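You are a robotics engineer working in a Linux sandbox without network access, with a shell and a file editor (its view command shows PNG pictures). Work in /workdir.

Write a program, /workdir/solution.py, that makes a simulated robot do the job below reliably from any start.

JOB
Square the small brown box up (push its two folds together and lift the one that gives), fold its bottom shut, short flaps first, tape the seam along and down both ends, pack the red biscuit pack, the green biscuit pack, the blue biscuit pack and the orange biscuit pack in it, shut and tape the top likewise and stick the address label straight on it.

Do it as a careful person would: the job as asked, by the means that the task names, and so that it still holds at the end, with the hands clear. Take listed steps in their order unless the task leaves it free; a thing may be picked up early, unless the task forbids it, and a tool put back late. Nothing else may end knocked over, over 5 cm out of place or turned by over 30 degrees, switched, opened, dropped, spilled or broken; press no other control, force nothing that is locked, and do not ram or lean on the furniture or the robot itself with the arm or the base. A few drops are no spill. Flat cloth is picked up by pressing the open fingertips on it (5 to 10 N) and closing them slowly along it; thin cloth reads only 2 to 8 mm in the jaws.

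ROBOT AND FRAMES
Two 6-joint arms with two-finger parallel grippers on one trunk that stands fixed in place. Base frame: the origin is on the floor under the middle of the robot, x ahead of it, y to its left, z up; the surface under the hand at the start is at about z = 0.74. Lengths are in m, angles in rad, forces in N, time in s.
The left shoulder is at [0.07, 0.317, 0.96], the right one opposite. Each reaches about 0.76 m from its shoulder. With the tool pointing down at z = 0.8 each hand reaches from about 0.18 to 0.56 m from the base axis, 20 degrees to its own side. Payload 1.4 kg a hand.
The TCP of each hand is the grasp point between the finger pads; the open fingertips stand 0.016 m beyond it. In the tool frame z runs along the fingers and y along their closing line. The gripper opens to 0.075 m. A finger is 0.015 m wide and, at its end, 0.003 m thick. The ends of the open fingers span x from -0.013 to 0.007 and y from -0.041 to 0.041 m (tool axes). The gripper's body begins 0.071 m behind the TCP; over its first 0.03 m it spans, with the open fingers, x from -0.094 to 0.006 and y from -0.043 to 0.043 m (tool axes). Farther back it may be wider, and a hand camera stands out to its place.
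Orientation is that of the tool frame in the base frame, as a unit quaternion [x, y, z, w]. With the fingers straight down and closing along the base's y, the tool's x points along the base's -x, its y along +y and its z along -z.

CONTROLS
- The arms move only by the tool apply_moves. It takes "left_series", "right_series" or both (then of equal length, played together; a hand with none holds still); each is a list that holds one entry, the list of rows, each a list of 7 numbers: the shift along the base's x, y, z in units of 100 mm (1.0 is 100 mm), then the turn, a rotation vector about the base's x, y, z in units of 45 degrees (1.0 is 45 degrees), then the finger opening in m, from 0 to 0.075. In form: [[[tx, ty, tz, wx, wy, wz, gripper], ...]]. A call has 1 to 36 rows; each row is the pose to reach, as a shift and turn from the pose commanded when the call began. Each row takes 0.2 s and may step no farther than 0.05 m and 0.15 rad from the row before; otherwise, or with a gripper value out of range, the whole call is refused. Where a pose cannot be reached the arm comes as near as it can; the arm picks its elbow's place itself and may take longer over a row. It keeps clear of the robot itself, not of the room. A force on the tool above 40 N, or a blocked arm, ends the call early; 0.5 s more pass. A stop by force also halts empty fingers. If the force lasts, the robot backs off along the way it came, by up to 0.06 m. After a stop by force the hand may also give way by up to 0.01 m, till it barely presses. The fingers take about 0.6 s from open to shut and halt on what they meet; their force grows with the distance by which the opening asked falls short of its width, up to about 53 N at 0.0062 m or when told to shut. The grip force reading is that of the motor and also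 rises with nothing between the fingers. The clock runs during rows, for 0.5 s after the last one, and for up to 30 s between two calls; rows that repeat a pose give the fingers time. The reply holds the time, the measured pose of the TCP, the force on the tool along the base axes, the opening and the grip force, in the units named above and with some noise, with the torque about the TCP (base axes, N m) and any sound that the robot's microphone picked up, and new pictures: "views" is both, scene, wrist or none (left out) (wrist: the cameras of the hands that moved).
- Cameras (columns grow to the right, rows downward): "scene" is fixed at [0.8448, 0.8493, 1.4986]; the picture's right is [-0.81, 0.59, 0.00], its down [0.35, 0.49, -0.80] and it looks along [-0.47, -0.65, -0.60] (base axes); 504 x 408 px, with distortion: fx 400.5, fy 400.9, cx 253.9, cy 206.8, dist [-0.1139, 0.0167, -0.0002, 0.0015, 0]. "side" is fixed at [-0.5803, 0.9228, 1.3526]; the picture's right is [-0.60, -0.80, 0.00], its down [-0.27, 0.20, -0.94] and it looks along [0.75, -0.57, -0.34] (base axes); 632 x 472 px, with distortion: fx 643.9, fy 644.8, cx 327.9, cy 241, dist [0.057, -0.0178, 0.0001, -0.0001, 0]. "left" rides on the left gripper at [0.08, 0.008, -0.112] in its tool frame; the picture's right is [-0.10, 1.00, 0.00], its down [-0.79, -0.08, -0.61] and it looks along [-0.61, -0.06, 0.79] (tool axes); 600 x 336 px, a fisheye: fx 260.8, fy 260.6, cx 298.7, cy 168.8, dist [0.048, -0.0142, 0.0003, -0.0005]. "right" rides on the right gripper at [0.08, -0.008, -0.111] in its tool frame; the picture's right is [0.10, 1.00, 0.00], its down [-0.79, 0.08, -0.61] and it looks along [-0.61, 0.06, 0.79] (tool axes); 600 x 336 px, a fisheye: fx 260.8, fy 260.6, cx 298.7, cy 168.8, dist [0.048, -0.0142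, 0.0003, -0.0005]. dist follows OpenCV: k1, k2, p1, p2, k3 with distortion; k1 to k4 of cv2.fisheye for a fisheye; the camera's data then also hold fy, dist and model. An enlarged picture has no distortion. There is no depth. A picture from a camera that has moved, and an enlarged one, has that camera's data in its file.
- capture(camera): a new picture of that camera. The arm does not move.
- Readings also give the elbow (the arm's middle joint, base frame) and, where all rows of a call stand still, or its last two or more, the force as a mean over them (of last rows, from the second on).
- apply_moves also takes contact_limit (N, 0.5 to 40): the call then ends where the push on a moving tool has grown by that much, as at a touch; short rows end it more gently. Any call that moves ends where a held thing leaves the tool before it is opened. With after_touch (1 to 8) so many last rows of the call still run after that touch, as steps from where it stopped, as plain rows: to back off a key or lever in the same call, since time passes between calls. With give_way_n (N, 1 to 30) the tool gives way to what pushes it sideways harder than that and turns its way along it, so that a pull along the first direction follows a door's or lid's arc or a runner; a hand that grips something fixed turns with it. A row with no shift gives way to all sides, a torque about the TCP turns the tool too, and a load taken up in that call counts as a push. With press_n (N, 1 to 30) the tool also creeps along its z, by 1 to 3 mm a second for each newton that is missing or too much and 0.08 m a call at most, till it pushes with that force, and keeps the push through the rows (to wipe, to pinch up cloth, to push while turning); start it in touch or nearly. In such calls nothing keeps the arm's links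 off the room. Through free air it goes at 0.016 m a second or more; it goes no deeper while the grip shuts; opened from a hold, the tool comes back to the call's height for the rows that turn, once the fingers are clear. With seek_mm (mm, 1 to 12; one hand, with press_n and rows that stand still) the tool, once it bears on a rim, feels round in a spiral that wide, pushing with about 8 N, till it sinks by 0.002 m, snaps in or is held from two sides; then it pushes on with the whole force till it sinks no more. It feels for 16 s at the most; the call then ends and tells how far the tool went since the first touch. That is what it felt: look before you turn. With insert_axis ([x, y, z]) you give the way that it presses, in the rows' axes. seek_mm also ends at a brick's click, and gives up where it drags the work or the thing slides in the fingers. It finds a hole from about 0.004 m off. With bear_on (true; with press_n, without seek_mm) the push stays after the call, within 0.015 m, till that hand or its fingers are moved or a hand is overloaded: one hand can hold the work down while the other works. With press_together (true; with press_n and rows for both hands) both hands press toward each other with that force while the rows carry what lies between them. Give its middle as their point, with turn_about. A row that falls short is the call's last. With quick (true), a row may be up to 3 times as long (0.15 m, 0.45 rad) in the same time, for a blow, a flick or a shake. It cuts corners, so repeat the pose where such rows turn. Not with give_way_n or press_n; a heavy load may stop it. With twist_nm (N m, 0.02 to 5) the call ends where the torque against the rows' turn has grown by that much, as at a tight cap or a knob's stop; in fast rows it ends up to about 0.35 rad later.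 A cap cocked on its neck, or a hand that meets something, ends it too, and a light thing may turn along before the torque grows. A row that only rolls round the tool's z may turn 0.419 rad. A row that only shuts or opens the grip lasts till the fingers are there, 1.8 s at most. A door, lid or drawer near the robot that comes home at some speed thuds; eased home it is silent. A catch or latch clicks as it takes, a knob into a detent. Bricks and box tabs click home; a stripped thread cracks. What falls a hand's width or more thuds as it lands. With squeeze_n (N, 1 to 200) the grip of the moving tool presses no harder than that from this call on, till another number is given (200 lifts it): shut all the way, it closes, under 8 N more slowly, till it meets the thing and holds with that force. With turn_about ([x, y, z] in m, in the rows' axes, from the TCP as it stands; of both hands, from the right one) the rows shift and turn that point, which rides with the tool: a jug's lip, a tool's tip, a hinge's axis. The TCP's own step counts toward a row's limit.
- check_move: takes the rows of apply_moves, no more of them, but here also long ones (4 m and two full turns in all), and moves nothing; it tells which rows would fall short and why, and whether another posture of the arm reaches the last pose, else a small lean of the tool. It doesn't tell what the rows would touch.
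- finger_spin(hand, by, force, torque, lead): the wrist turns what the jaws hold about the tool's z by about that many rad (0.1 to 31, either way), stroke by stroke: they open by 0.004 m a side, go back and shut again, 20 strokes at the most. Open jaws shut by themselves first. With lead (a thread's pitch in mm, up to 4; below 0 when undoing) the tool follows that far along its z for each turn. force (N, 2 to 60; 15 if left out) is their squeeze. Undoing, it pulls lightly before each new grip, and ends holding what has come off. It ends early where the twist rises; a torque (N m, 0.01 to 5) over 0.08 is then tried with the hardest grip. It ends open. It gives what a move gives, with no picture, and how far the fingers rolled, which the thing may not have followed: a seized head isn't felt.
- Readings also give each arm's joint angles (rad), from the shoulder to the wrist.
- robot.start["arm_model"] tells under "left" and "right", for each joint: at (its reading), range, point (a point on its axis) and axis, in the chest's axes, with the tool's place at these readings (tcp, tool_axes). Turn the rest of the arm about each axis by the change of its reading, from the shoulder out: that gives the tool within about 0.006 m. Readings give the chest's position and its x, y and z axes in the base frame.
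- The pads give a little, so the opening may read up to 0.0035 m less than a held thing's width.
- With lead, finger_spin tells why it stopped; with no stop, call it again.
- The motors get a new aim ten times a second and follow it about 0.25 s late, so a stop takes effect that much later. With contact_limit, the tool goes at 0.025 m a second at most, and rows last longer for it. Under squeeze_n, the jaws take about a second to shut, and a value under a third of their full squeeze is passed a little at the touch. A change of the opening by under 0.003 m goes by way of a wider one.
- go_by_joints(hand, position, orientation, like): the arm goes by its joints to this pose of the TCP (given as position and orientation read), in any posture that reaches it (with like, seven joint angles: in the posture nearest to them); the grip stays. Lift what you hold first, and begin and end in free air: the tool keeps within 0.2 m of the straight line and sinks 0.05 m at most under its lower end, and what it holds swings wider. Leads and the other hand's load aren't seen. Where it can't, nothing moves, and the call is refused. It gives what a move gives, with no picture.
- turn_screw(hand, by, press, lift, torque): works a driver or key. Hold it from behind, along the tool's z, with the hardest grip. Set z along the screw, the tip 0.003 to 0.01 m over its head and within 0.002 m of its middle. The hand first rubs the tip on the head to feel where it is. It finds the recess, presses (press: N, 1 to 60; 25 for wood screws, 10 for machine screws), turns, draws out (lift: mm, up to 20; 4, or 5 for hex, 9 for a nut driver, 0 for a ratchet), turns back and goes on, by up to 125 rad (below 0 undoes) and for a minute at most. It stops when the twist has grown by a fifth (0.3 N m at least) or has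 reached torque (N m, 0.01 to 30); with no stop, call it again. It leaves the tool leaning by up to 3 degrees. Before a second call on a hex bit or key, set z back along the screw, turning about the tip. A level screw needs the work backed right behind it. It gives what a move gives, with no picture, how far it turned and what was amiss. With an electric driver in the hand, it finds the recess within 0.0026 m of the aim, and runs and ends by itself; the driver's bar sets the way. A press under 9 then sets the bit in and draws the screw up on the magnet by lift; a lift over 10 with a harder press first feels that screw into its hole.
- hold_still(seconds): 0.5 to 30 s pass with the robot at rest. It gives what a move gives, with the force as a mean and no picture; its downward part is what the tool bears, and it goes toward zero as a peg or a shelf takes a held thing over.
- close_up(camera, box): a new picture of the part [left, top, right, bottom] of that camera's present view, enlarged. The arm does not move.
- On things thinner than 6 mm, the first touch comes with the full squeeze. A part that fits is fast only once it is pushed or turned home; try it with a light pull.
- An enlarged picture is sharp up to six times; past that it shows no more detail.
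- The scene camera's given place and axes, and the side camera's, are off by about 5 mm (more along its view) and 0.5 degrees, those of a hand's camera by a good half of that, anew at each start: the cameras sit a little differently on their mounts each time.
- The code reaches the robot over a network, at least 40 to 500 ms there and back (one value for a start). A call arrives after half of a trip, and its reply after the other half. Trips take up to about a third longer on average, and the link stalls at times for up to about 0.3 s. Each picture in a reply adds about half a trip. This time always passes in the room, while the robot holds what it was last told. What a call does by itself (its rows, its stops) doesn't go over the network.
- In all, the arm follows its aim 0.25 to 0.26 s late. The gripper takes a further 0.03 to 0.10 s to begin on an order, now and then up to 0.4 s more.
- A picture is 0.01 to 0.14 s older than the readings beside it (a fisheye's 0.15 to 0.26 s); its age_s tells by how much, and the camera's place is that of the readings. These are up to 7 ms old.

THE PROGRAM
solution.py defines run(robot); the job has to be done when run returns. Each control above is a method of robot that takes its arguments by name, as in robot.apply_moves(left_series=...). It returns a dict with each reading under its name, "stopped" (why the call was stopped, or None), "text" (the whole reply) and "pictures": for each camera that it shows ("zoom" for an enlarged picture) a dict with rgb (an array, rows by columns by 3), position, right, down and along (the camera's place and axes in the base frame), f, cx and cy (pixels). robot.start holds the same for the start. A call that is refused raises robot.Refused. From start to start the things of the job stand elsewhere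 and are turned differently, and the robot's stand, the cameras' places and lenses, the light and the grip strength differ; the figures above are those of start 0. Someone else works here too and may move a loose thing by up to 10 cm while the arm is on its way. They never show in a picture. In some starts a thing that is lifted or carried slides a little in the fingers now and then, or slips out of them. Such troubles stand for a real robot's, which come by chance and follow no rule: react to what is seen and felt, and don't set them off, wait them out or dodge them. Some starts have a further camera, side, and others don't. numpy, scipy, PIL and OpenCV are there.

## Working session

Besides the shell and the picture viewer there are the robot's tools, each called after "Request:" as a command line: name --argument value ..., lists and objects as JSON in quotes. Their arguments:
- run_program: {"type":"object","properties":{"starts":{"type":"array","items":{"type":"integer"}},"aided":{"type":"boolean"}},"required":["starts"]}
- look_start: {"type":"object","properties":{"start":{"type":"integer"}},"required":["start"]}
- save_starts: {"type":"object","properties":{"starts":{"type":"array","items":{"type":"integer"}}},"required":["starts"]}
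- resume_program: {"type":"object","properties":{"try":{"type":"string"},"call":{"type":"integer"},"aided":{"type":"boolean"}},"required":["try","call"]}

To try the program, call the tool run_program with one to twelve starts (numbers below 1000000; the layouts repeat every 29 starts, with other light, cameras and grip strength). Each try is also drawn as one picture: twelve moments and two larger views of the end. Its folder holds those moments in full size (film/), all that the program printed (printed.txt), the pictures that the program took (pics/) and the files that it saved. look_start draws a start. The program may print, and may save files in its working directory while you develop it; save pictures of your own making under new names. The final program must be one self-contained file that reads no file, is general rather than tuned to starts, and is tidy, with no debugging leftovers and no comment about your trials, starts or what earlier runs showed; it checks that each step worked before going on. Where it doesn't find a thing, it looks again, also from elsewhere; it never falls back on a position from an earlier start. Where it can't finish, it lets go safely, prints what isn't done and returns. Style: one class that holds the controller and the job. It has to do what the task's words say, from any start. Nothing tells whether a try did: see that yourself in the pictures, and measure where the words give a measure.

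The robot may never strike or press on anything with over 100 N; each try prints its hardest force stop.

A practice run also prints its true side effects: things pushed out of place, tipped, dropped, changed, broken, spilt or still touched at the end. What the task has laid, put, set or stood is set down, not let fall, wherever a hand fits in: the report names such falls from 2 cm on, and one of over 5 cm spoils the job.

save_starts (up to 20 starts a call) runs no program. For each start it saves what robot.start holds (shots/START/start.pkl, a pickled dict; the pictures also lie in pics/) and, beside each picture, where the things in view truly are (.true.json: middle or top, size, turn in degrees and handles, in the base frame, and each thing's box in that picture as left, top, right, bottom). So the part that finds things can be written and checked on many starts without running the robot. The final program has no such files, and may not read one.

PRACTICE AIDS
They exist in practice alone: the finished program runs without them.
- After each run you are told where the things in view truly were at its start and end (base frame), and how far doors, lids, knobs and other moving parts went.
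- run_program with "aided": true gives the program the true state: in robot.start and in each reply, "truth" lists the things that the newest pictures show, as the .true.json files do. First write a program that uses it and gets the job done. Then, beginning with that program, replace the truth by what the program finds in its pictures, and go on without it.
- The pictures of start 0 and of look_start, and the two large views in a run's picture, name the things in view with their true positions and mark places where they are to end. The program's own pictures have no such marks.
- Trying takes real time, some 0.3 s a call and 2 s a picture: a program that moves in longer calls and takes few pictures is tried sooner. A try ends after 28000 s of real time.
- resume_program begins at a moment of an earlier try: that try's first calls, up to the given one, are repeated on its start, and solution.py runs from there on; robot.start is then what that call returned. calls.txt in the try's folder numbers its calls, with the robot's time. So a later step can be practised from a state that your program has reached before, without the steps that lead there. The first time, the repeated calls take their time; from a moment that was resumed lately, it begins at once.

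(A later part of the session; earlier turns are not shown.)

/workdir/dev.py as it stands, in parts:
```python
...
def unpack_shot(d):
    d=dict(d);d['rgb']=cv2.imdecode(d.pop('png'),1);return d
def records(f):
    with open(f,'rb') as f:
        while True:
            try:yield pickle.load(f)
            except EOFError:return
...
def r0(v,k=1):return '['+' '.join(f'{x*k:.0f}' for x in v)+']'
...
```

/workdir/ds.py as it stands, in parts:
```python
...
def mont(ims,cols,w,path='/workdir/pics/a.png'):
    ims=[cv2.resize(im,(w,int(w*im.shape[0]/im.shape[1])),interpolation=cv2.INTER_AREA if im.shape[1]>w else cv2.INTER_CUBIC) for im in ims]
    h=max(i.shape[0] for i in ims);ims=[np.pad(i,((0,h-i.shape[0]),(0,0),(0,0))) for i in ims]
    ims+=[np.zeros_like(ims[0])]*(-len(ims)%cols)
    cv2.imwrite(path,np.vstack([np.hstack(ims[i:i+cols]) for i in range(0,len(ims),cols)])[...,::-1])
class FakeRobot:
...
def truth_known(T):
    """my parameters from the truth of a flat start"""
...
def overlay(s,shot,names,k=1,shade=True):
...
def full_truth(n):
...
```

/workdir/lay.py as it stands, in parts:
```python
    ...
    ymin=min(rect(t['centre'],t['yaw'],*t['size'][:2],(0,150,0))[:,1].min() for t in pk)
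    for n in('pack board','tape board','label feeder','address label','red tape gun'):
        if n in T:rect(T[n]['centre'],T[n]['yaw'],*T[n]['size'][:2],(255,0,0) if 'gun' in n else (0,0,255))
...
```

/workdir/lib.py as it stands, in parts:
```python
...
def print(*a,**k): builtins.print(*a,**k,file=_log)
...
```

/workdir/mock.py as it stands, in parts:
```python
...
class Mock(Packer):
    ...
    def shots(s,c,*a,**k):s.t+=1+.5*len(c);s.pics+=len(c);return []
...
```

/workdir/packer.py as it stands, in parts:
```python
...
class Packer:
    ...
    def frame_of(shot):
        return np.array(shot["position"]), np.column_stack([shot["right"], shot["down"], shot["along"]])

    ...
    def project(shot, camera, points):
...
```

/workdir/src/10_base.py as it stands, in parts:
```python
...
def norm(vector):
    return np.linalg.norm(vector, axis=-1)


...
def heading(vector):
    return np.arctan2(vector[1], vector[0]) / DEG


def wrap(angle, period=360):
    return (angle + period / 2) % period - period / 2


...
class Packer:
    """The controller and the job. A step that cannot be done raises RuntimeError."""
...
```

Request:
run_program --starts '[3]' --aided true

```text
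start 3: the program ran to its end; ended at 423 s after 242 calls; force stops 0; side effects: none; picture: runs/057_start3/film.png
truly, at the start (base frame, m): small brown box middle [0.419, 0.136, 0.742], turned -91.0 degrees; red biscuit pack middle [0.389, 0.399, 0.767], turned 106.0 degrees; small brown box inside top [0.376, 0.136, 0.818], turned -91.0 degrees; green biscuit pack middle [0.478, 0.433, 0.767], turned 109.0 degrees; blue biscuit pack middle [0.338, 0.533, 0.767], turned 112.0 degrees; orange biscuit pack middle [0.427, 0.567, 0.767], turned 115.0 degrees; address label middle [0.5, -0.435, 0.823], turned -90.0 degrees; small brown box back bottom flap middle [0.331, -0.014, 0.751], turned to 0.0 degrees (shut 90.0, open 0.0); small brown box front bottom flap middle [0.332, 0.136, 0.742], turned to 0.1 degrees (shut 90.0, open 0.0); small brown box left bottom flap middle [0.336, 0.171, 0.748], turned to 0.0 degrees (shut 90.0, open 0.0); small brown box back wall middle [0.417, -0.014, 0.751], turned to 178.0 degrees (shut 90.0, open 0.0); small brown box left wall middle [0.419, 0.171, 0.748], turned to 2.0 degrees (shut 90.0, open 0.0); small brown box back top flap middle [0.504, -0.015, 0.751], turned to 0.0 degrees (shut 90.0, open 0.0); small brown box front top flap middle [0.505, 0.135, 0.742], turned to 0.1 degrees (shut 90.0, open 0.0); small brown box left top flap middle [0.501, 0.17, 0.748], turned to 0.0 degrees (shut 90.0, open 0.0); pack board middle [0.408, 0.483, 0.744], turned 21.0 degrees
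truly, at the end (base frame, m): small brown box middle [0.41, -0.049, 0.864], turned -30.0 degrees; red biscuit pack middle [0.389, 0.399, 0.767], turned 106.0 degrees; small brown box inside top [0.448, 0.018, 0.906], turned -30.0 degrees; green biscuit pack middle [0.478, 0.433, 0.767], turned 109.0 degrees; blue biscuit pack middle [0.338, 0.533, 0.767], turned 112.0 degrees; orange biscuit pack middle [0.427, 0.567, 0.767], turned 115.0 degrees; address label middle [0.5, -0.435, 0.823], turned -90.0 degrees; small brown box left wall middle [0.35, 0.074, 0.864], turned to 90.5 degrees (shut 90.0, open 0.0); small brown box left bottom flap middle [0.383, 0.055, 0.908], turned to 90.0 degrees (shut 90.0, open 0.0); red tape gun middle [0.369, -0.327, 0.777], turned 71.0 degrees; small brown box back bottom flap middle [0.466, 0.052, 0.912], turned to 90.3 degrees (shut 90.0, open 0.0); small brown box left top flap middle [0.35, 0.074, 0.782], turned to -0.1 degrees (shut 90.0, open 0.0); small brown box front bottom flap middle [0.429, -0.016, 0.912], turned to 90.2 degrees (shut 90.0, open 0.0); small brown box back wall middle [0.485, 0.085, 0.864], turned to 89.5 degrees (shut 90.0, open 0.0); tape board middle [0.455, -0.355, 0.744], turned -90.0 degrees; small brown box front top flap middle [0.41, -0.048, 0.778], turned to 1.0 degrees (shut 90.0, open 0.0)
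truly, parts that move: small brown box back bottom flap turns from 90 (shut) to 0 (open) degrees: 0 at the start, -1.5 to 90.3 on the way, 90.3 at the end; small brown box front bottom flap turns from 90 (shut) to 0 (open) degrees: 0.1 at the start, -1.5 to 90.3 on the way, 90.2 at the end; small brown box left bottom flap turns from 90 (shut) to 0 (open) degrees: 0 at the start, 0 to 116.9 on the way, 90 at the end; small brown box back wall turns from 90 (shut) to 0 (open) degrees: 178 at the start, 83.9 to 178 on the way, 89.5 at the end; small brown box left wall turns from 90 (shut) to 0 (open) degrees: 2 at the start, 2 to 96.1 on the way, 90.5 at the end; small brown box back top flap turns from 90 (shut) to 0 (open) degrees: 0 at the start, -0.9 to 1.3 on the way, 1.3 at the end; small brown box front top flap turns from 90 (shut) to 0 (open) degrees: 0.1 at the start, -4.6 to 4.3 on the way, 1 at the end; small brown box left top flap turns from 90 (shut) to 0 (open) degrees: 0 at the start, -0.1 to 4.4 on the way, -0.1 at the end
FAILED RuntimeError('the tape does not hold the flaps')
```

```bash
cd /workdir && cut -c1-200 runs/057_start3/log.txt
```

```text
== 0 survey call 0 t=0
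  [4] find gun s 0.71 2s at [364 -304 777] ypr [6 -0 -0] | err [2.4 -5.8 0.0] c [92.4 21.3 -0.0]
  [4] find feeder s 0.94 0s at [503 -442 823] ypr [-0 -0 -0] | err [3.1 -7.0 -0.0] yaw -0.4 tilt 0
  [4] find tape board s 0.93 0s at [458 -359 744] ypr [-0 0 -0] | err [3.5 -4.2 -0.0] yaw -0.2 tilt 0
  [6] find box s 0.85 4s at [419 59 746] ypr [-0 -0 -0] rack -88 up [-0 -0 -0 0] | err [1 -1 -0] yaw 0.4 th 2 Bb=0
  [8] find red s 0.89 1s at [390 399 767] ypr [16 -0 0] | err [1.0 0.0 0.0] yaw 0.5 tilt 0
  [8] find green s 0.73 1s at [480 433 767] ypr [19 0 0] | err [1.7 0.3 0.0] yaw -0.4 tilt 0
  [8] find blue s 0.83 1s at [339 534 767] ypr [23 -0 -0] | err [1.4 1.2 0.0] yaw 0.8 tilt 0
  [8] find orange s 0.86 1s at [429 568 767] ypr [25 -0 -0] | err [2.1 0.5 -0.0] yaw 0.5 tilt 0
  [8] find pack board s 0.94 0s at [410 483 744] ypr [21 -0 0] | err [1.5 -0.1 -0.0] yaw -0.2 tilt 0
== 1 calibrate call 8 t=13
  [11] fit left 0.86
  [14] fit left 0.86
  [18] fit left 0.89
  [21] fit left 0.89
  [25] fit left 0.74
  [29] fit right 0.89
  [32] fit right 0.87
  [36] fit right 0.93
  [39] fit right 0.83
  [43] fit right 0.67
== 2 slide call 44 t=86
  [49] find box slr 0.91 1s at [419 61 746] ypr [-0 -0 0] rack -88 up [-0 -0 -0 0] | err [1 -0 -0] yaw 0.3 th 2 Bb=0 Bt=0 Fb=0 Ft=0 Lb=0 Lt=0
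  [58] find box slr 0.88 1s at [354 34 746] ypr [-1 -0 -0] rack -88 up [-0 0 0 0] | err [1 -0 -0] yaw 0.2 th 2 Bb=0 Bt=0 Fb=0 Ft=0 Lb=0 Lt=0
== 3 square call 58 t=100
  [68] find box slr 0.90 1s at [356 52 762] ypr [0 -0 -2] rack -89 up [0 0 0 0] | err [1 3 3] yaw 0.0 th 2 Bb=0 Bt=0 Fb=0 Ft=0 Lb=0 Lt=0 Rb=0 Rt=0
  [73] find box slr 0.84 1s at [356 53 765] ypr [0 0 1] rack -80 up [0 -0 0 -0] | err [1 4 5] yaw -0.0 th 11 Bb=0 Bt=0 Lb=0 Lt=0 Rb=0 Rt=0
  [81] find box slr 0.85 1s at [355 112 818] ypr [-0 -0 0] rack -10 up [-1 -1 0 -1] | err [1 2 0] yaw -0.1 th 81 Bb=0 Bt=0 Lt=1 Rb=0 Rt=0
== 4 stand_up call 81 t=138
  [86] find box slr 0.89 1s at [355 112 818] ypr [0 -0 -0] rack -10 up [-1 -1 0 -1] | err [1 2 1] yaw 0.0 th 81 Bb=0 Bt=0 Lb=0 Lt=1 Rb=0 Rt=0
  [95] find box slr 0.76 3s at [446 30 864] ypr [5 0 -0] rack -13 up [0 0 -1 0] | err [4 4 0] yaw 0.2 th 78 Bb=0 Fb=0 Lb=0 Lt=-0 Rb=0 Rt=0
== 5 turn_gun call 95 t=161
  [99] find gun sr 0.75 2s at [362 -303 777] ypr [4 -0 -0] | err [0.1 -5.0 0.4] c [93.9 22.9 -0.5]
  [105] find gun sr 0.71 0s at [361 -430 813] ypr [0 0 0] | err [-1.2 -8.5 0.9] c [101.0 20.3 -2.6]
  [112] find gun sr 0.80 0s at [365 -426 777] ypr [75 -0 0] | err [1.6 -5.0 0.1] c [98.3 19.8 -0.2]
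== 6 fold_shorts call 112 t=188
  [117] find box slr 0.83 1s at [445 28 865] ypr [5 0 0] rack -13 up [-1 0 -1 -0] | err [2 2 1] yaw 0.2 th 78 Bb=0 Fb=0 Lb=0 Lt=-0 Rb=0 Rt=0
  [125] find box slr 0.78 1s at [447 34 864] ypr [6 -0 -0] rack -3 up [-4 62 -1 62] | err [3 1 0] yaw -0.0 th 87 Bb=-2 Fb=-2 Lb=61 Lt=-0 Rb=62 Rt=0
== 7 fold_longs call 125 t=210
  [133] find box slr 0.80 1s at [406 20 863] ypr [28 -0 -0] rack -3 up [-1 61 1 63] | err [2 1 -1] yaw -0.2 th 87 Bb=-1 Bt=0 Fb=-1 Lb=61 Lt=-0 Rb=62
  [143] find box slr 0.74 1s at [437 9 864] ypr [55 -1 -0] rack -3 up [57 88 -0 92] | err [1 -2 -3] yaw 0.1 th 88 Bb=60 Bt=0 Fb=-1 Ft=1 Lb=87 Lt=-0 Rb=89
  [152] find box slr 0.82 1s at [445 20 863] ypr [59 -0 0] rack 1 up [36 90 91 90] | err [2 0 -1] yaw -0.2 th 90 Bb=36 Bt=1 Fb=90 Ft=2 Lb=90 Rb=90 Rt=0
  [160] find box slr 0.75 1s at [445 19 863] ypr [60 0 0] rack 1 up [88 88 91 88] | err [3 1 -1] yaw 0.4 th 90 Bb=90 Bt=-1 Fb=90 Lb=90 Lt=-0 Rb=90
== 8 fetch_gun call 160 t=283
  [165] find gun sr 0.74 2s at [362 -426 777] ypr [74 0 -0] | err [-0.8 -4.9 -0.1] c [98.5 19.0 0.1]
  [171] find gun sr 0.64 0s at [363 -428 878] ypr [1 1 -2] | err [3.9 -6.8 2.2] c [98.9 20.9 0.3]
  [176] find gun sr 0.64 0s at [480 -205 1130] ypr [-1 1 -3] | err [-0.4 5.6 1.6] c [96.2 17.5 1.0]
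== 9 tape_seam call 176 t=313
  [181] find gun slr 0.56 1s at [613 -80 1153] ypr [1 2 2] | err [-1.3 3.0 2.9] c [97.3 18.5 2.2]
  [186] TEXT ['heard: rip']
  [188] TEXT ['heard: rip']
  [189] TEXT ['heard: rip']
  [197] TEXT ['heard: rip']
  [202] TEXT ['heard: rip']
  [203] TEXT ['heard: rip']
  [204] TEXT ['heard: rip, rip, rip']
  [205] TEXT ['heard: rip, rip']
  [206] TEXT ['heard: rip']
  [207] TEXT ['heard: rip']
  [214] TEXT ['heard: rip']
  [216] TEXT ['heard: rip']
  [218] TEXT ['heard: snap']
== 10 leave_gun call 220 t=382
  [227] find gun sr 0.71 0s at [362 -427 879] ypr [1 1 0] | err [6.0 -5.4 0.2] c [97.3 21.0 -1.3]
  [234] find gun sr 0.70 2s at [355 -428 777] ypr [70 -0 0] | err [0.1 -6.6 0.1] c [99.5 20.6 -0.1]
  [240] find box slr 0.69 3s at [449 17 863] ypr [60 -0 0] rack 0 up [74 88 76 88] | err [1 -1 -1] yaw 0.0 th 90 Bb=90 Fb=90 Ft=1 Lb=90 Lt=-0
FAILED RuntimeError('the tape does not hold the flaps') ['leave_gun:1162']
```

```bash
cd /workdir && cat > show.py <<'EOF'
"""show.py run n [n..] : overlay of finds at those call numbers (or raw shots with r-prefix)"""
import sys
from ds import *
run=glob.glob(f'/workdir/runs/{sys.argv[1]}*')[0];args=sys.argv[2:]
cols=int(os.environ.get('C',3));w=int(os.environ.get('W',520))
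S={a['n']:a for a,T in records(run+'/shots.pkl')};F=list(records(run+'/finds.pkl')) if os.path.exists(run+'/finds.pkl') else []
d=list(records(run+'/ckpt.pkl'))[-1];s=Packer.__new__(Packer);s.__dict__.update(d);ims=[]
for a in args:
    if a[0]=='r':ims.append(unpack_shot(S[int(a[1:])])['rgb']);continue
    if a=='end':ims+=[unpack_shot(S[k])['rgb'] for k in sorted(S)[-len(s.fixed):]];continue
    f=[f for f in F if f['n']==int(a)][-1];s.known,s.things,s.slots=f['known'],f['things'],f['slots']
    ims+=[overlay(s,unpack_shot(S[k]),[f['name']],2) for k in f['shots']]
mont(ims,min(cols,len(ims)),w)
EOF
python3 show.py 057 240 end
```

```text
(no output)
```

View /workdir/pics/a.png

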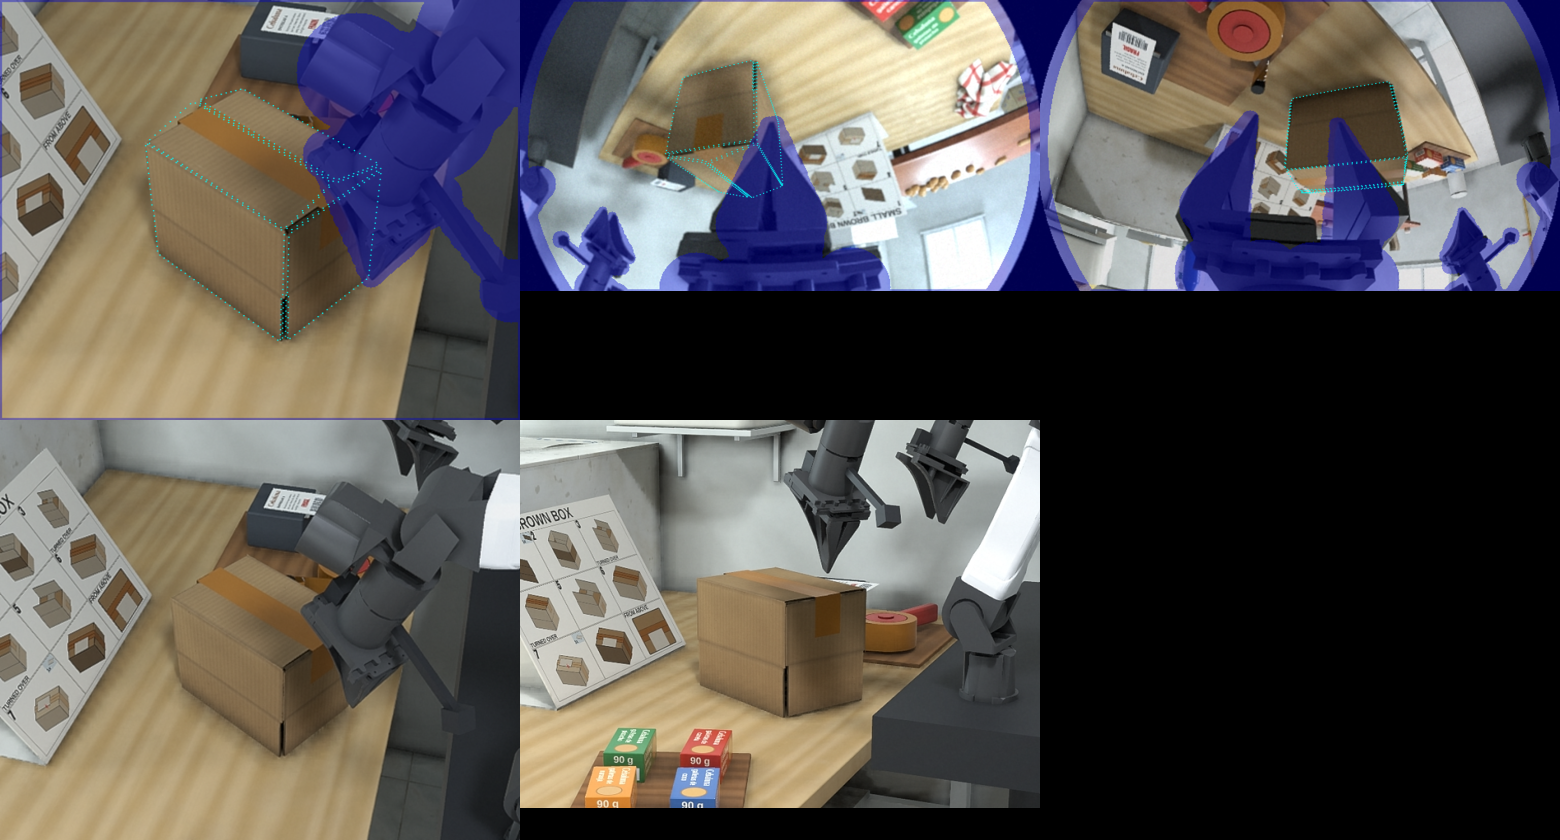

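```bash
cd /workdir && cut -c1-170 runs/057_start3/moves.txt | sed -n '14,62p'; python3 - <<'EOF'
from ds import *
for n in range(12):
    p=FakeRobot(n).start['pictures'];print(n,np.round(p['scene']['position'],2),np.round(p['side']['position'],2) if 'side' in p else None)
EOF
```

```text
[50] drag:792 L [422 152 806] e[2 -1 -2] 1° w0 F[-6 2 0] R [422 -29 808] e[3 2 1] 1° w0 F[-8 -4 0]
[51] drag:793 L [416 154 766] e[-3 1 6] 1° w0 F[-1 2 7] R [417 -31 770] e[-2 1 11] 1° w0 F[1 -3 10]
[52] drag:794 L [354 128 766] e[-3 1 7] 1° w0 F[6 2 5] R [357 -57 770] e[-0 0 11] 2° w0 F[7 -0 6]
[53] drag:795 L [364 123 819] e[6 -4 1] 1° w0 F[-0 0 -2] R [359 -53 822] e[1 4 5] 1° w0 F[-0 0 -3]
[54] come_to:663 L [326 149 850] e[-2 0 -1] 1° w0 F[4 -3 -0] R [322 -79 850] e[-5 0 -2] 1° w0 F[4 4 -0]
[59] square:821 L [357 242 803] e[-1 3 -1] 1° w0 F[-5 -2 1] R [350 -159 816] e[-1 -0 -2] 0° w15 F[-0 -0 2]
[60] square:822 L [356 240 755] e[-1 1 8] 1° w0 F[-1 2 11] R [349 -159 762] e[-2 1 9] 1° w15 F[1 -2 11]
[61] square:824 R [353 -141 762] e[2 -11 10] 2° w15 F[-5 -9 12]
[62] square:828 L [354 239 754] e[-1 -2 0] 2° w0 F[3 10 11] R [356 -133 765] e[3 7 2] 1° w16 F[-3 -8 5]
[63] square:830 R [357 -134 786] e[3 7 -1] 1° w16 F[-1 -7 -5]
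[64] square:832 L [355 237 755] e[-1 -4 1] 2° w0 F[3 17 12] R [358 -132 789] e[4 9 2] 1° w16 F[-1 -11 -4]
[69] square:832 L [355 237 756] e[-0 -3 2] 2° w0 F[1 20 10] R [358 -130 790] e[5 11 3] 2° w16 F[-0 -16 -3]
[74] square:844 L [355 241 755] e[0 0 1] 1° w0 F[1 6 8] R [357 5 913] e[-2 -6 4] 2° w15 F[-7 -10 7]
[75] square:846 L [360 410 926] e[3 1 2] 1° w0 F[-6 -4 -2]
[76] square:849 R [357 14 913] e[-2 2 4] 1° w15 F[5 4 2]
[77] square:852 R [355 -70 946] e[-3 -1 -3] 1° w15 F[6 4 -0]
[82] come_to:663 L [319 290 921] e[1 0 -4] 1° w0 F[4 5 -1] R [316 -65 925] e[-2 1 1] 1° w0 F[6 2 -0]
[87] tip:881 L [302 255 818] e[-13 -5 -4] 4° w0 F[-1 2 2] R [304 -44 810] e[-11 -8 -13] 4° w0 F[2 -0 4]
[88] tip:882 L [314 241 821] e[-1 4 -2] 2° w0 F[2 9 -3] R [323 -18 823] e[8 -5 -0] 2° w0 F[-3 -10 6]
[89] tip:883 L [429 241 938] e[-1 4 0] 1° w0 F[-10 2 -2] R [433 -17 937] e[3 -3 -1] 2° w0 F[-7 -5 -1]
[90] tip:885 L [429 159 934] e[-1 4 -4] 1° w0 F[6 7 -1] R [431 -99 931] e[-0 -4 -7] 1° w0 F[-2 -2 -3]
[91] tip:887 L [432 199 906] e[1 0 1] 0° w0 F[-8 -4 0] R [430 -138 905] e[-0 0 0] 0° w0 F[-8 2 0]
[96] above:1034 R [396 -294 838] e[-3 3 -3] 1° w55 F[7 2 -0]
[100] grab_gun:1038 R [395 -300 769] e[-2 0 -2] 1° w55 F[-0 2 2]
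[101] grab_gun:1039 R [396 -301 769] e[-1 -0 -2] 1° w22 F[0 2 4]
[102] shift_gun:1058 R [370 -395 805] e[-3 1 1] 1° w22 F[-6 4 -4]
[106] put_gun:1047 R [372 -392 771] e[-0 2 2] 1° w22 F[0 -3 2]
[107] let_go:703 R [373 -393 770] e[0 1 1] 1° w22 F[-0 -2 5]
[108] let_go:704 R [372 -394 768] e[0 -0 -1] 1° w55 F[-0 -2 2]
[109] put_gun:1049 R [376 -396 850] e[4 -2 1] 1° w55 F[-2 1 -3]
[113] ready:957 L [408 174 1017] e[1 0 -0] 1° w0 F[-1 1 -3] R [436 -120 1013] e[3 -2 -5] 1° w0 F[-0 0 -4]
[118] fold_shorts:963 L [405 172 952] e[-1 0 -5] 2° w0 F[0 1 2] R [431 -121 958] e[-1 -0 0] 1° w0 F[-0 0 2]
[119] fold_shorts:964 L [414 105 905] e[0 4 8] 1° w0 F[-7 4 2] R [429 -50 910] e[4 0 13] 2° w0 F[-7 -5 3]
[120] fold_shorts:965 L [414 108 946] e[1 0 -4] 0° w0 F[8 -2 2] R [427 -56 946] e[1 1 -4] 1° w0 F[8 4 2]
[121] fold_shorts:967 L [408 178 1029] e[2 0 -1] 0° w0 F[6 1 3] R [428 -75 1028] e[0 3 -2] 1° w0 F[-2 1 -4]
[126] fold_longs:985 L [508 201 986] e[1 2 1] 1° w45 F[-7 -3 -2] R [388 -167 1031] e[1 -1 -1] 1° w0 F[6 1 4]
[127] fold_longs:987 L [512 135 959] e[-2 0 -5] 1° w45 F[8 3 -0]
[128] fold_longs:988 L [514 135 959] e[1 -0 -6] 1° w3 F[7 2 -0]
[129] tow:980 L [429 138 959] e[-5 -1 -5] 1° w3 F[5 1 0]
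[134] fold_longs:997 R [361 50 985] e[-2 0 -0] 0° w0 F[-9 -4 -3]
[135] fold_longs:998 R [363 52 927] e[-0 2 9] 2° w0 F[-1 1 7]
[136] fold_longs:999 L [398 127 946] e[0 5 -6] 2° w3 F[-2 3 8]
[137] fold_longs:1000 R [386 -149 1040] e[-1 1 -1] 1° w0 F[5 3 3]
[138] fold_longs:1001 L [388 120 932] e[0 4 -4] 2° w3 F[3 1 6]
[139] tow:980 L [380 92 938] e[1 -4 1] 2° w3 F[-2 5 2]
[144] fold_longs:1005 R [377 -90 972] e[-1 -2 -3] 1° w0 F[1 -2 4]
[145] fold_longs:1006 L [379 99 932] e[2 14 -6] 4° w3 F[-0 7 3] R [429 -20 954] e[1 -4 28] 3° w0 F[-8 -11 15]
[146] fold_longs:1008 R [429 -19 953] e[2 -3 27] 3° w0 F[-7 -10 18]
[147] fold_longs:1009 L [331 115 980] e[-0 1 2] 1° w30 F[4 -2 2]
0 [0.84 0.85 1.5 ] [-0.58  0.92  1.35]
1 [0.96 1.01 1.69] [-0.48  0.88  1.4 ]
2 [0.09 0.88 1.92] [0.12 0.96 1.18]
3 [0.22 0.85 1.55] [-0.23  1.68  1.27]
4 [0.26 0.94 1.47] [0.21 1.74 1.54]
5 [0.78 0.55 1.67] [-0.27  1.06  1.28]
6 [0.24 0.86 1.58] [-0.78  1.24  1.49]
7 [0.25 0.71 1.7 ] [0.18 1.04 1.19]
8 [-0.02  0.76  2.05] [-0.26  0.81  1.24]
9 [0.31 0.59 1.77] [0.13 1.32 1.16]
10 [0.93 0.22 1.74] [-0.23  0.76  1.26]
11 [1.04 0.37 1.69] [ 0.28 -0.2   1.94]
```

```bash
cd /workdir && cut -c1-170 runs/057_start3/moves.txt | sed -n '63,125p'; C=4 W=450 python3 show.py 057 143 152 176
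```

```text
[148] fold_longs:1011 L [361 99 1018] e[-2 -1 -4] 1° w45 F[-4 1 -4]
[153] fold_longs:1015 L [416 77 967] e[-1 2 -5] 1° w45 F[1 -0 4]
[154] fold_longs:1016 L [403 50 922] e[4 5 -2] 2° w45 F[-1 2 14]
[155] fold_longs:1018 R [422 -202 987] e[-3 -2 -4] 1° w0 F[1 2 -4]
[156] fold_longs:1020 L [410 41 926] e[7 -2 -3] 1° w45 F[-1 1 16]
[162] above:1034 R [368 -383 841] e[-7 4 0] 2° w54 F[1 1 3]
[166] grab_gun:1038 R [371 -386 767] e[-2 1 -4] 1° w54 F[1 0 3]
[167] grab_gun:1039 R [372 -387 767] e[-1 1 -4] 1° w22 F[-2 1 4]
[168] fetch_gun:1081 R [374 -388 868] e[0 -0 -3] 1° w22 F[0 1 -8]
[173] fetch_gun:1083 R [495 -213 1091] e[-0 1 -2] 0° w22 F[2 -1 -6]
[177] tape_seam:1115 R [623 -78 1115] e[-1 -0 2] 1° w22 F[-10 -2 -8]
[182] roll:1097 R [603 -65 1048] e[4 -1 -11] 1° w22 F[11 1 -3]
[183] roll:1097 R [601 -64 1057] e[2 -2 -9] 1° w22 F[-1 -0 -10]
[184] roll:1097 R [583 -52 1057] e[3 -2 -8] 1° w22 F[11 2 -2]
[185] roll:1097 R [583 -51 1057] e[4 -1 -7] 1° w22 F[12 1 -3]
[186] roll:1097 R [578 -50 1065] e[2 -0 -4] 1° w22 F[8 -3 -8]
[187] roll:1097 R [578 -50 1071] e[2 0 -9] 1° w22 F[5 -3 -9]
[188] roll:1097 R [578 -50 1085] e[2 0 -8] 1° w22 F[4 -3 -11]
[189] roll:1097 R [578 -50 1096] e[2 -0 -8] 1° w22 F[3 -4 -10]
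[190] roll:1097 R [581 -52 1103] e[4 -3 -5] 1° w22 F[-5 -3 -8]
[191] roll:1097 R [580 -53 1133] e[0 -1 1] 1° w22 F[-12 -4 -10]
[192] roll:1097 R [581 -52 1132] e[-1 0 4] 0° w22 F[0 1 0]
[193] roll:1097 R [561 -40 1124] e[8 -3 -1] 1° w22 F[12 2 1]
[194] roll:1097 R [549 -34 1127] e[6 -1 -1] 1° w22 F[10 3 0]
[195] roll:1097 R [548 -36 1126] e[5 -1 6] 1° w22 F[9 4 1]
[196] roll:1097 R [546 -37 1126] e[4 -1 8] 2° w22 F[9 4 3]
[197] roll:1097 R [539 -34 1124] e[5 -2 -2] 1° w22 F[7 1 2]
[198] roll:1097 R [529 -27 1124] e[6 -5 -2] 1° w22 F[8 2 3]
[199] roll:1097 R [528 -23 1123] e[6 -5 -3] 2° w22 F[7 1 7]
[200] step_aside:1108 L [464 116 963] e[5 4 -2] 2° w0 F[-8 0 -2]
[201] step_aside:1110 L [474 80 925] e[-1 0 1] 1° w0 F[4 1 16]
[202] roll:1097 R [489 3 1124] e[6 -3 -3] 2° w22 F[7 2 4]
[203] roll:1097 R [446 27 1124] e[6 -4 -2] 2° w22 F[7 2 3]
[204] roll:1097 R [367 74 1111] e[5 -3 -5] 2° w22 F[5 4 3]
[205] roll:1097 R [295 117 1085] e[5 -5 -9] 2° w22 F[3 -1 4]
[206] roll:1097 R [257 142 1068] e[5 -5 -9] 2° w22 F[0 -8 -1]
[207] roll:1097 R [248 150 1068] e[5 -5 -10] 3° w22 F[2 -8 -1]
[208] roll:1097 R [246 153 1074] e[4 -4 -3] 2° w22 F[1 -7 -6]
[209] roll:1097 R [220 168 1076] e[2 -1 -5] 1° w22 F[1 -9 -7]
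[210] roll:1097 R [221 164 1077] e[1 1 -7] 1° w22 F[0 9 -3]
[211] roll:1097 R [219 160 1050] e[-3 1 -4] 1° w22 F[-1 0 0]
[212] roll:1097 R [227 156 1045] e[-3 2 -6] 1° w22 F[-1 9 -4]
[213] roll:1097 R [227 156 1044] e[-4 3 -6] 1° w22 F[-2 9 -4]
[214] roll:1097 R [229 151 1037] e[-0 -2 -4] 1° w22 F[-4 2 0]
[215] roll:1097 R [230 154 1023] e[-1 -1 -2] 1° w22 F[-4 2 -0]
[216] roll:1097 R [230 154 1014] e[-1 -2 1] 1° w22 F[-4 3 1]
[217] roll:1097 R [255 140 1026] e[1 -2 -3] 1° w22 F[-4 8 -5]
[218] roll:1097 R [273 130 1039] e[-1 0 -5] 2° w22 F[-5 3 -10]
[219] roll:1097 R [273 130 1040] e[-2 -0 -6] 1° w22 F[-1 0 -10]
[220] roll:1097 R [243 149 1044] e[2 -1 -4] 1° w22 F[0 -9 -5]
[221] leave_gun:1152 R [457 -188 1142] e[2 -3 -2] 1° w22 F[-6 0 -10]
[222] leave_gun:1154 L [492 106 976] e[2 0 1] 1° w0 F[-14 -0 -4]
[224] leave_gun:1155 R [367 -387 870] e[-2 0 -0] 1° w22 F[-7 5 -4]
[228] put_gun:1047 R [368 -388 768] e[0 2 0] 1° w22 F[-1 -1 1]
[229] let_go:703 R [368 -388 767] e[0 2 -0] 1° w22 F[0 -1 5]
[230] let_go:704 R [368 -388 766] e[0 1 -1] 1° w55 F[-0 0 5]
[231] put_gun:1049 R [371 -390 846] e[3 0 -1] 1° w55 F[-1 0 -3]
[235] leave_gun:1158 L [280 258 1001] e[0 -2 1] 0° w0 F[1 -1 3]
[236] leave_gun:1159 R [277 -263 998] e[-3 -3 -2] 1° w55 F[4 -1 2]
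```

View /workdir/pics/a.png

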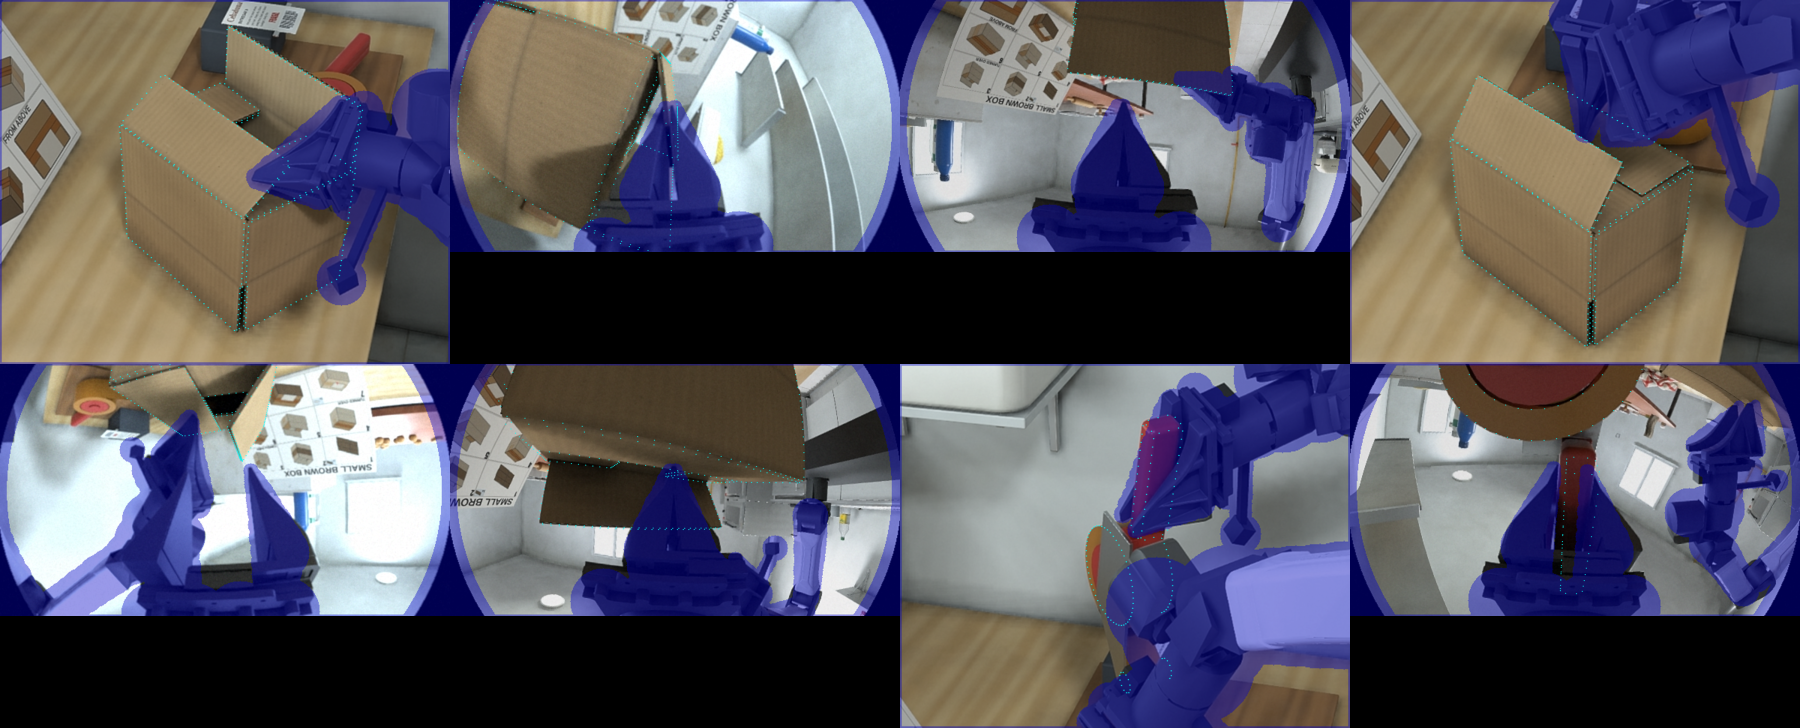

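```bash
cd /workdir && python3 - <<'EOF'
from ds import *
for n in range(12):
    K=truth_known(full_truth(n));o=[]
    for c in Packer.PACKS:
        v=K[c][:2]-[.06,.3];o.append(f'{c[0]}({K[c][0]:.2f},{K[c][1]:.2f}) r{norm(v):.2f} a{wrap(K[c][3]+90-heading(v),180):4.0f}')
    print(n,*o,'| box',r0(K['box'][:2],1e3),round(wrap(K['box'][3])),'tb',r0(K['tape board'][:2],1e3),'pb',r0(K['pack board'][:2],1e3),round(K['pack board'][3]))
EOF
grep -n "def pack" -B1 -A24 job.py | cut -c1-240
```

```text
0 r(0.50,0.40) r0.45 a -45 g(0.54,0.49) r0.52 a -50 b(0.37,0.47) r0.35 a -54 o(0.41,0.55) r0.43 a -59 | box [468 142] -92 tb [448 -359] pb [456 477] 63
1 r(0.44,0.33) r0.38 a  89 g(0.53,0.34) r0.47 a -88 b(0.42,0.47) r0.40 a  74 o(0.51,0.48) r0.49 a  80 | box [444 -20] 0 tb [455 -405] pb [475 402] 8
2 r(0.53,0.39) r0.48 a  63 g(0.63,0.37) r0.57 a  70 b(0.56,0.53) r0.55 a  55 o(0.66,0.51) r0.63 a  64 | box [520 76] 13 tb [516 -307] pb [594 449] -12
3 r(0.39,0.40) r0.34 a  89 g(0.48,0.43) r0.44 a -89 b(0.34,0.53) r0.36 a  72 o(0.43,0.57) r0.45 a  79 | box [418 61] -1 tb [455 -355] pb [408 483] 21
4 r(0.40,0.50) r0.39 a -33 g(0.40,0.40) r0.36 a -16 b(0.54,0.50) r0.52 a -19 o(0.55,0.40) r0.50 a  -6 | box [454 128] -8 tb [490 -259] pb [472 449] -89
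5 r(0.59,0.38) r0.54 a   5 g(0.56,0.47) r0.53 a  -3 b(0.45,0.33) r0.40 a  14 o(0.42,0.42) r0.39 a   3 | box [484 -4] 0 tb [509 -357] pb [508 400] -72
6 r(0.53,0.61) r0.57 a  81 g(0.45,0.56) r0.47 a  83 b(0.60,0.48) r0.57 a -79 o(0.52,0.44) r0.48 a -74 | box [529 104] 17 tb [487 -307] pb [525 523] 28
7 r(0.38,0.45) r0.35 a  25 g(0.46,0.39) r0.41 a  40 b(0.46,0.56) r0.48 a  23 o(0.54,0.51) r0.52 a  36 | box [454 72] -29 tb [449 -299] pb [460 477] -36
8 r(0.44,0.58) r0.47 a  82 g(0.36,0.53) r0.38 a  84 b(0.52,0.46) r0.49 a -75 o(0.44,0.41) r0.39 a -69 | box [518 10] -6 tb [477 -353] pb [440 493] 33
9 r(0.41,0.34) r0.36 a  68 g(0.51,0.32) r0.45 a  74 b(0.44,0.48) r0.42 a  55 o(0.54,0.46) r0.50 a  64 | box [454 -8] -28 tb [503 -453] pb [475 400] -11
10 r(0.38,0.36) r0.32 a  58 g(0.47,0.34) r0.41 a  67 b(0.42,0.50) r0.41 a  46 o(0.51,0.47) r0.48 a  57 | box [440 49] 10 tb [457 -355] pb [443 418] -16
11 r(0.50,0.47) r0.48 a  53 g(0.41,0.49) r0.40 a  49 b(0.48,0.33) r0.42 a  76 o(0.38,0.35) r0.33 a  75 | box [505 16] 76 tb [525 -456] pb [443 408] -11
265-        return R
266:    def pack(s,name,sx,sy):
267-        s.cap('scene')
268-        if name not in s.T:s.cap('side')
269-        t=s.T[name];c=np.array(t['centre']);G=aim(-90,-6 if sy>0 else 3);g=np.array([0,-.041 if sy>0 else .039,.018])
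270-        P=max((rz((t['yaw']+k)*D) for k in(-90,90)),key=lambda P:ik('left',c+P@g,P@G)[1]);p,R=c+P@g,P@G
271-        E=lambda p,R:(p,s.easy('left',p,R))
272-        s.grip['left']=.072;s.swing('left',*E(p+.12*UP,R),rstep=.14);s.move(left=[E(p+.04*UP,R),(p,R)],step=.015,hold=1)
273-        s.go('left',g=0,hold=5,squeeze_n=25);s.show('grip',['left']);s.load['left']=(.9,G.T@-g)
274-        o,Q=s.frame(name);lean=-15 if sx>0 else 3;T=Q@ry(lean*D);low=.019*np.cos(lean*D)+.025*abs(np.sin(lean*D))
275-        def at(x,y,z,T=T):return E(o*[1,1,0]+Q@[x,y,z]+T@g,T@G)
276-        x=.035 if sx>0 else -.021;y=.06 if sy>0 else -.049;y0=.045 if sy>0 else -.042
277-        s.move(left=[E(p+.04*UP,R),E(p*[1,1,0]+.98*UP,R)]);s.swing('left',*at(0,y0,.97,Q),rstep=.12);s.rel(name,'over')
278-        s.move(left=[at(0,y0,.92,Q),at(.4*x,y0,.85),at(x,y0,.82),at(x,y,.80)],step=.015);s.show('in',['left']);s.rel(name,'in')
279-        s.move(left=at(x,y,.747+low+.002),step=.01,hold=1);s.show('set',['left']);s.load['left']=None;s.rel(name,'set');s.look('scene',o,.18)
280-        s.go('left',g=.059,hold=2);s.move(left=[at(x,y-.004*sy,.81),at(.3*x,y0,.87,Q@ry(lean*.5*D)),at(0,y0,.95,Q)],step=.015)
281-        s.rel(name,'packed')
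282-    def rel(s,name,tag):
283-        o,Q=s.o,s.Q;s.frame();o2,Q2=s.o,s.Q;s.o,s.Q=o,Q
284-        if name not in s.T:s.cap('left')
285-        t=s.T.get(name)
286-        if t:print('   ',tag,(Q2.T@(t['centre']-o2*[1,1,0])*1000).round(),t['yaw'],t['tilt'],'box',o2.round(3),np.round(np.arctan2(Q2[1,0],Q2[0,0])/D,1))
287-    def fetch(s):
288-        H,Rg=s.park
289-        s.G=(np.array([.04,0,-.006]),aim(180,-12));p,R=s.held(H,Rg,Z3);s.swing('right',p+.08*UP,R,rstep=.14)
290-        s.grab(H,Rg,s.G)
```

```bash
cd /workdir && python3 - <<'EOF'
from ds import *
T=full_truth(10);print(T['box leaflet'],T['label feeder'])
ims=[]
for n in range(12):
    r=FakeRobot(n);s=Packer(r);sh=dict(r.start['pictures']['scene'])
    X,Y=np.meshgrid(np.arange(.95,.15,-.002),np.arange(.85,-.7,-.002),indexing='ij')
    P=np.stack([X,Y,0*X+.74],-1);u=s.project(sh,s.frame_of(sh),P).astype(np.float32)
    im=cv2.remap(sh['rgb'],u[...,0],u[...,1],cv2.INTER_LINEAR).copy()
    for x in(.6,.7):cv2.line(im,(0,int((.95-x)/.002)),(2000,int((.95-x)/.002)),(0,255,255),1)
    cv2.line(im,(425,0),(425,400),(0,255,255),1)
    cv2.putText(im,str(n),(10,40),0,1.4,(255,255,0),3);ims.append(im)
mont(ims,3,600)
EOF
```

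```text
{'name': 'box leaflet', 'centre': [0.718, 0.095, 0.873], 'size': [0.42, 0.193, 0.265], 'yaw': -87.0, 'tilt': 0, 'foot_top_z': [0.74, 1.005], 'n': 20} {'name': 'label feeder', 'centre': [0.529, -0.435, 0.785], 'size': [0.12, 0.118, 0.075], 'yaw': -90.0, 'tilt': 0, 'foot_top_z': [0.748, 0.823], 'n': 3}
```

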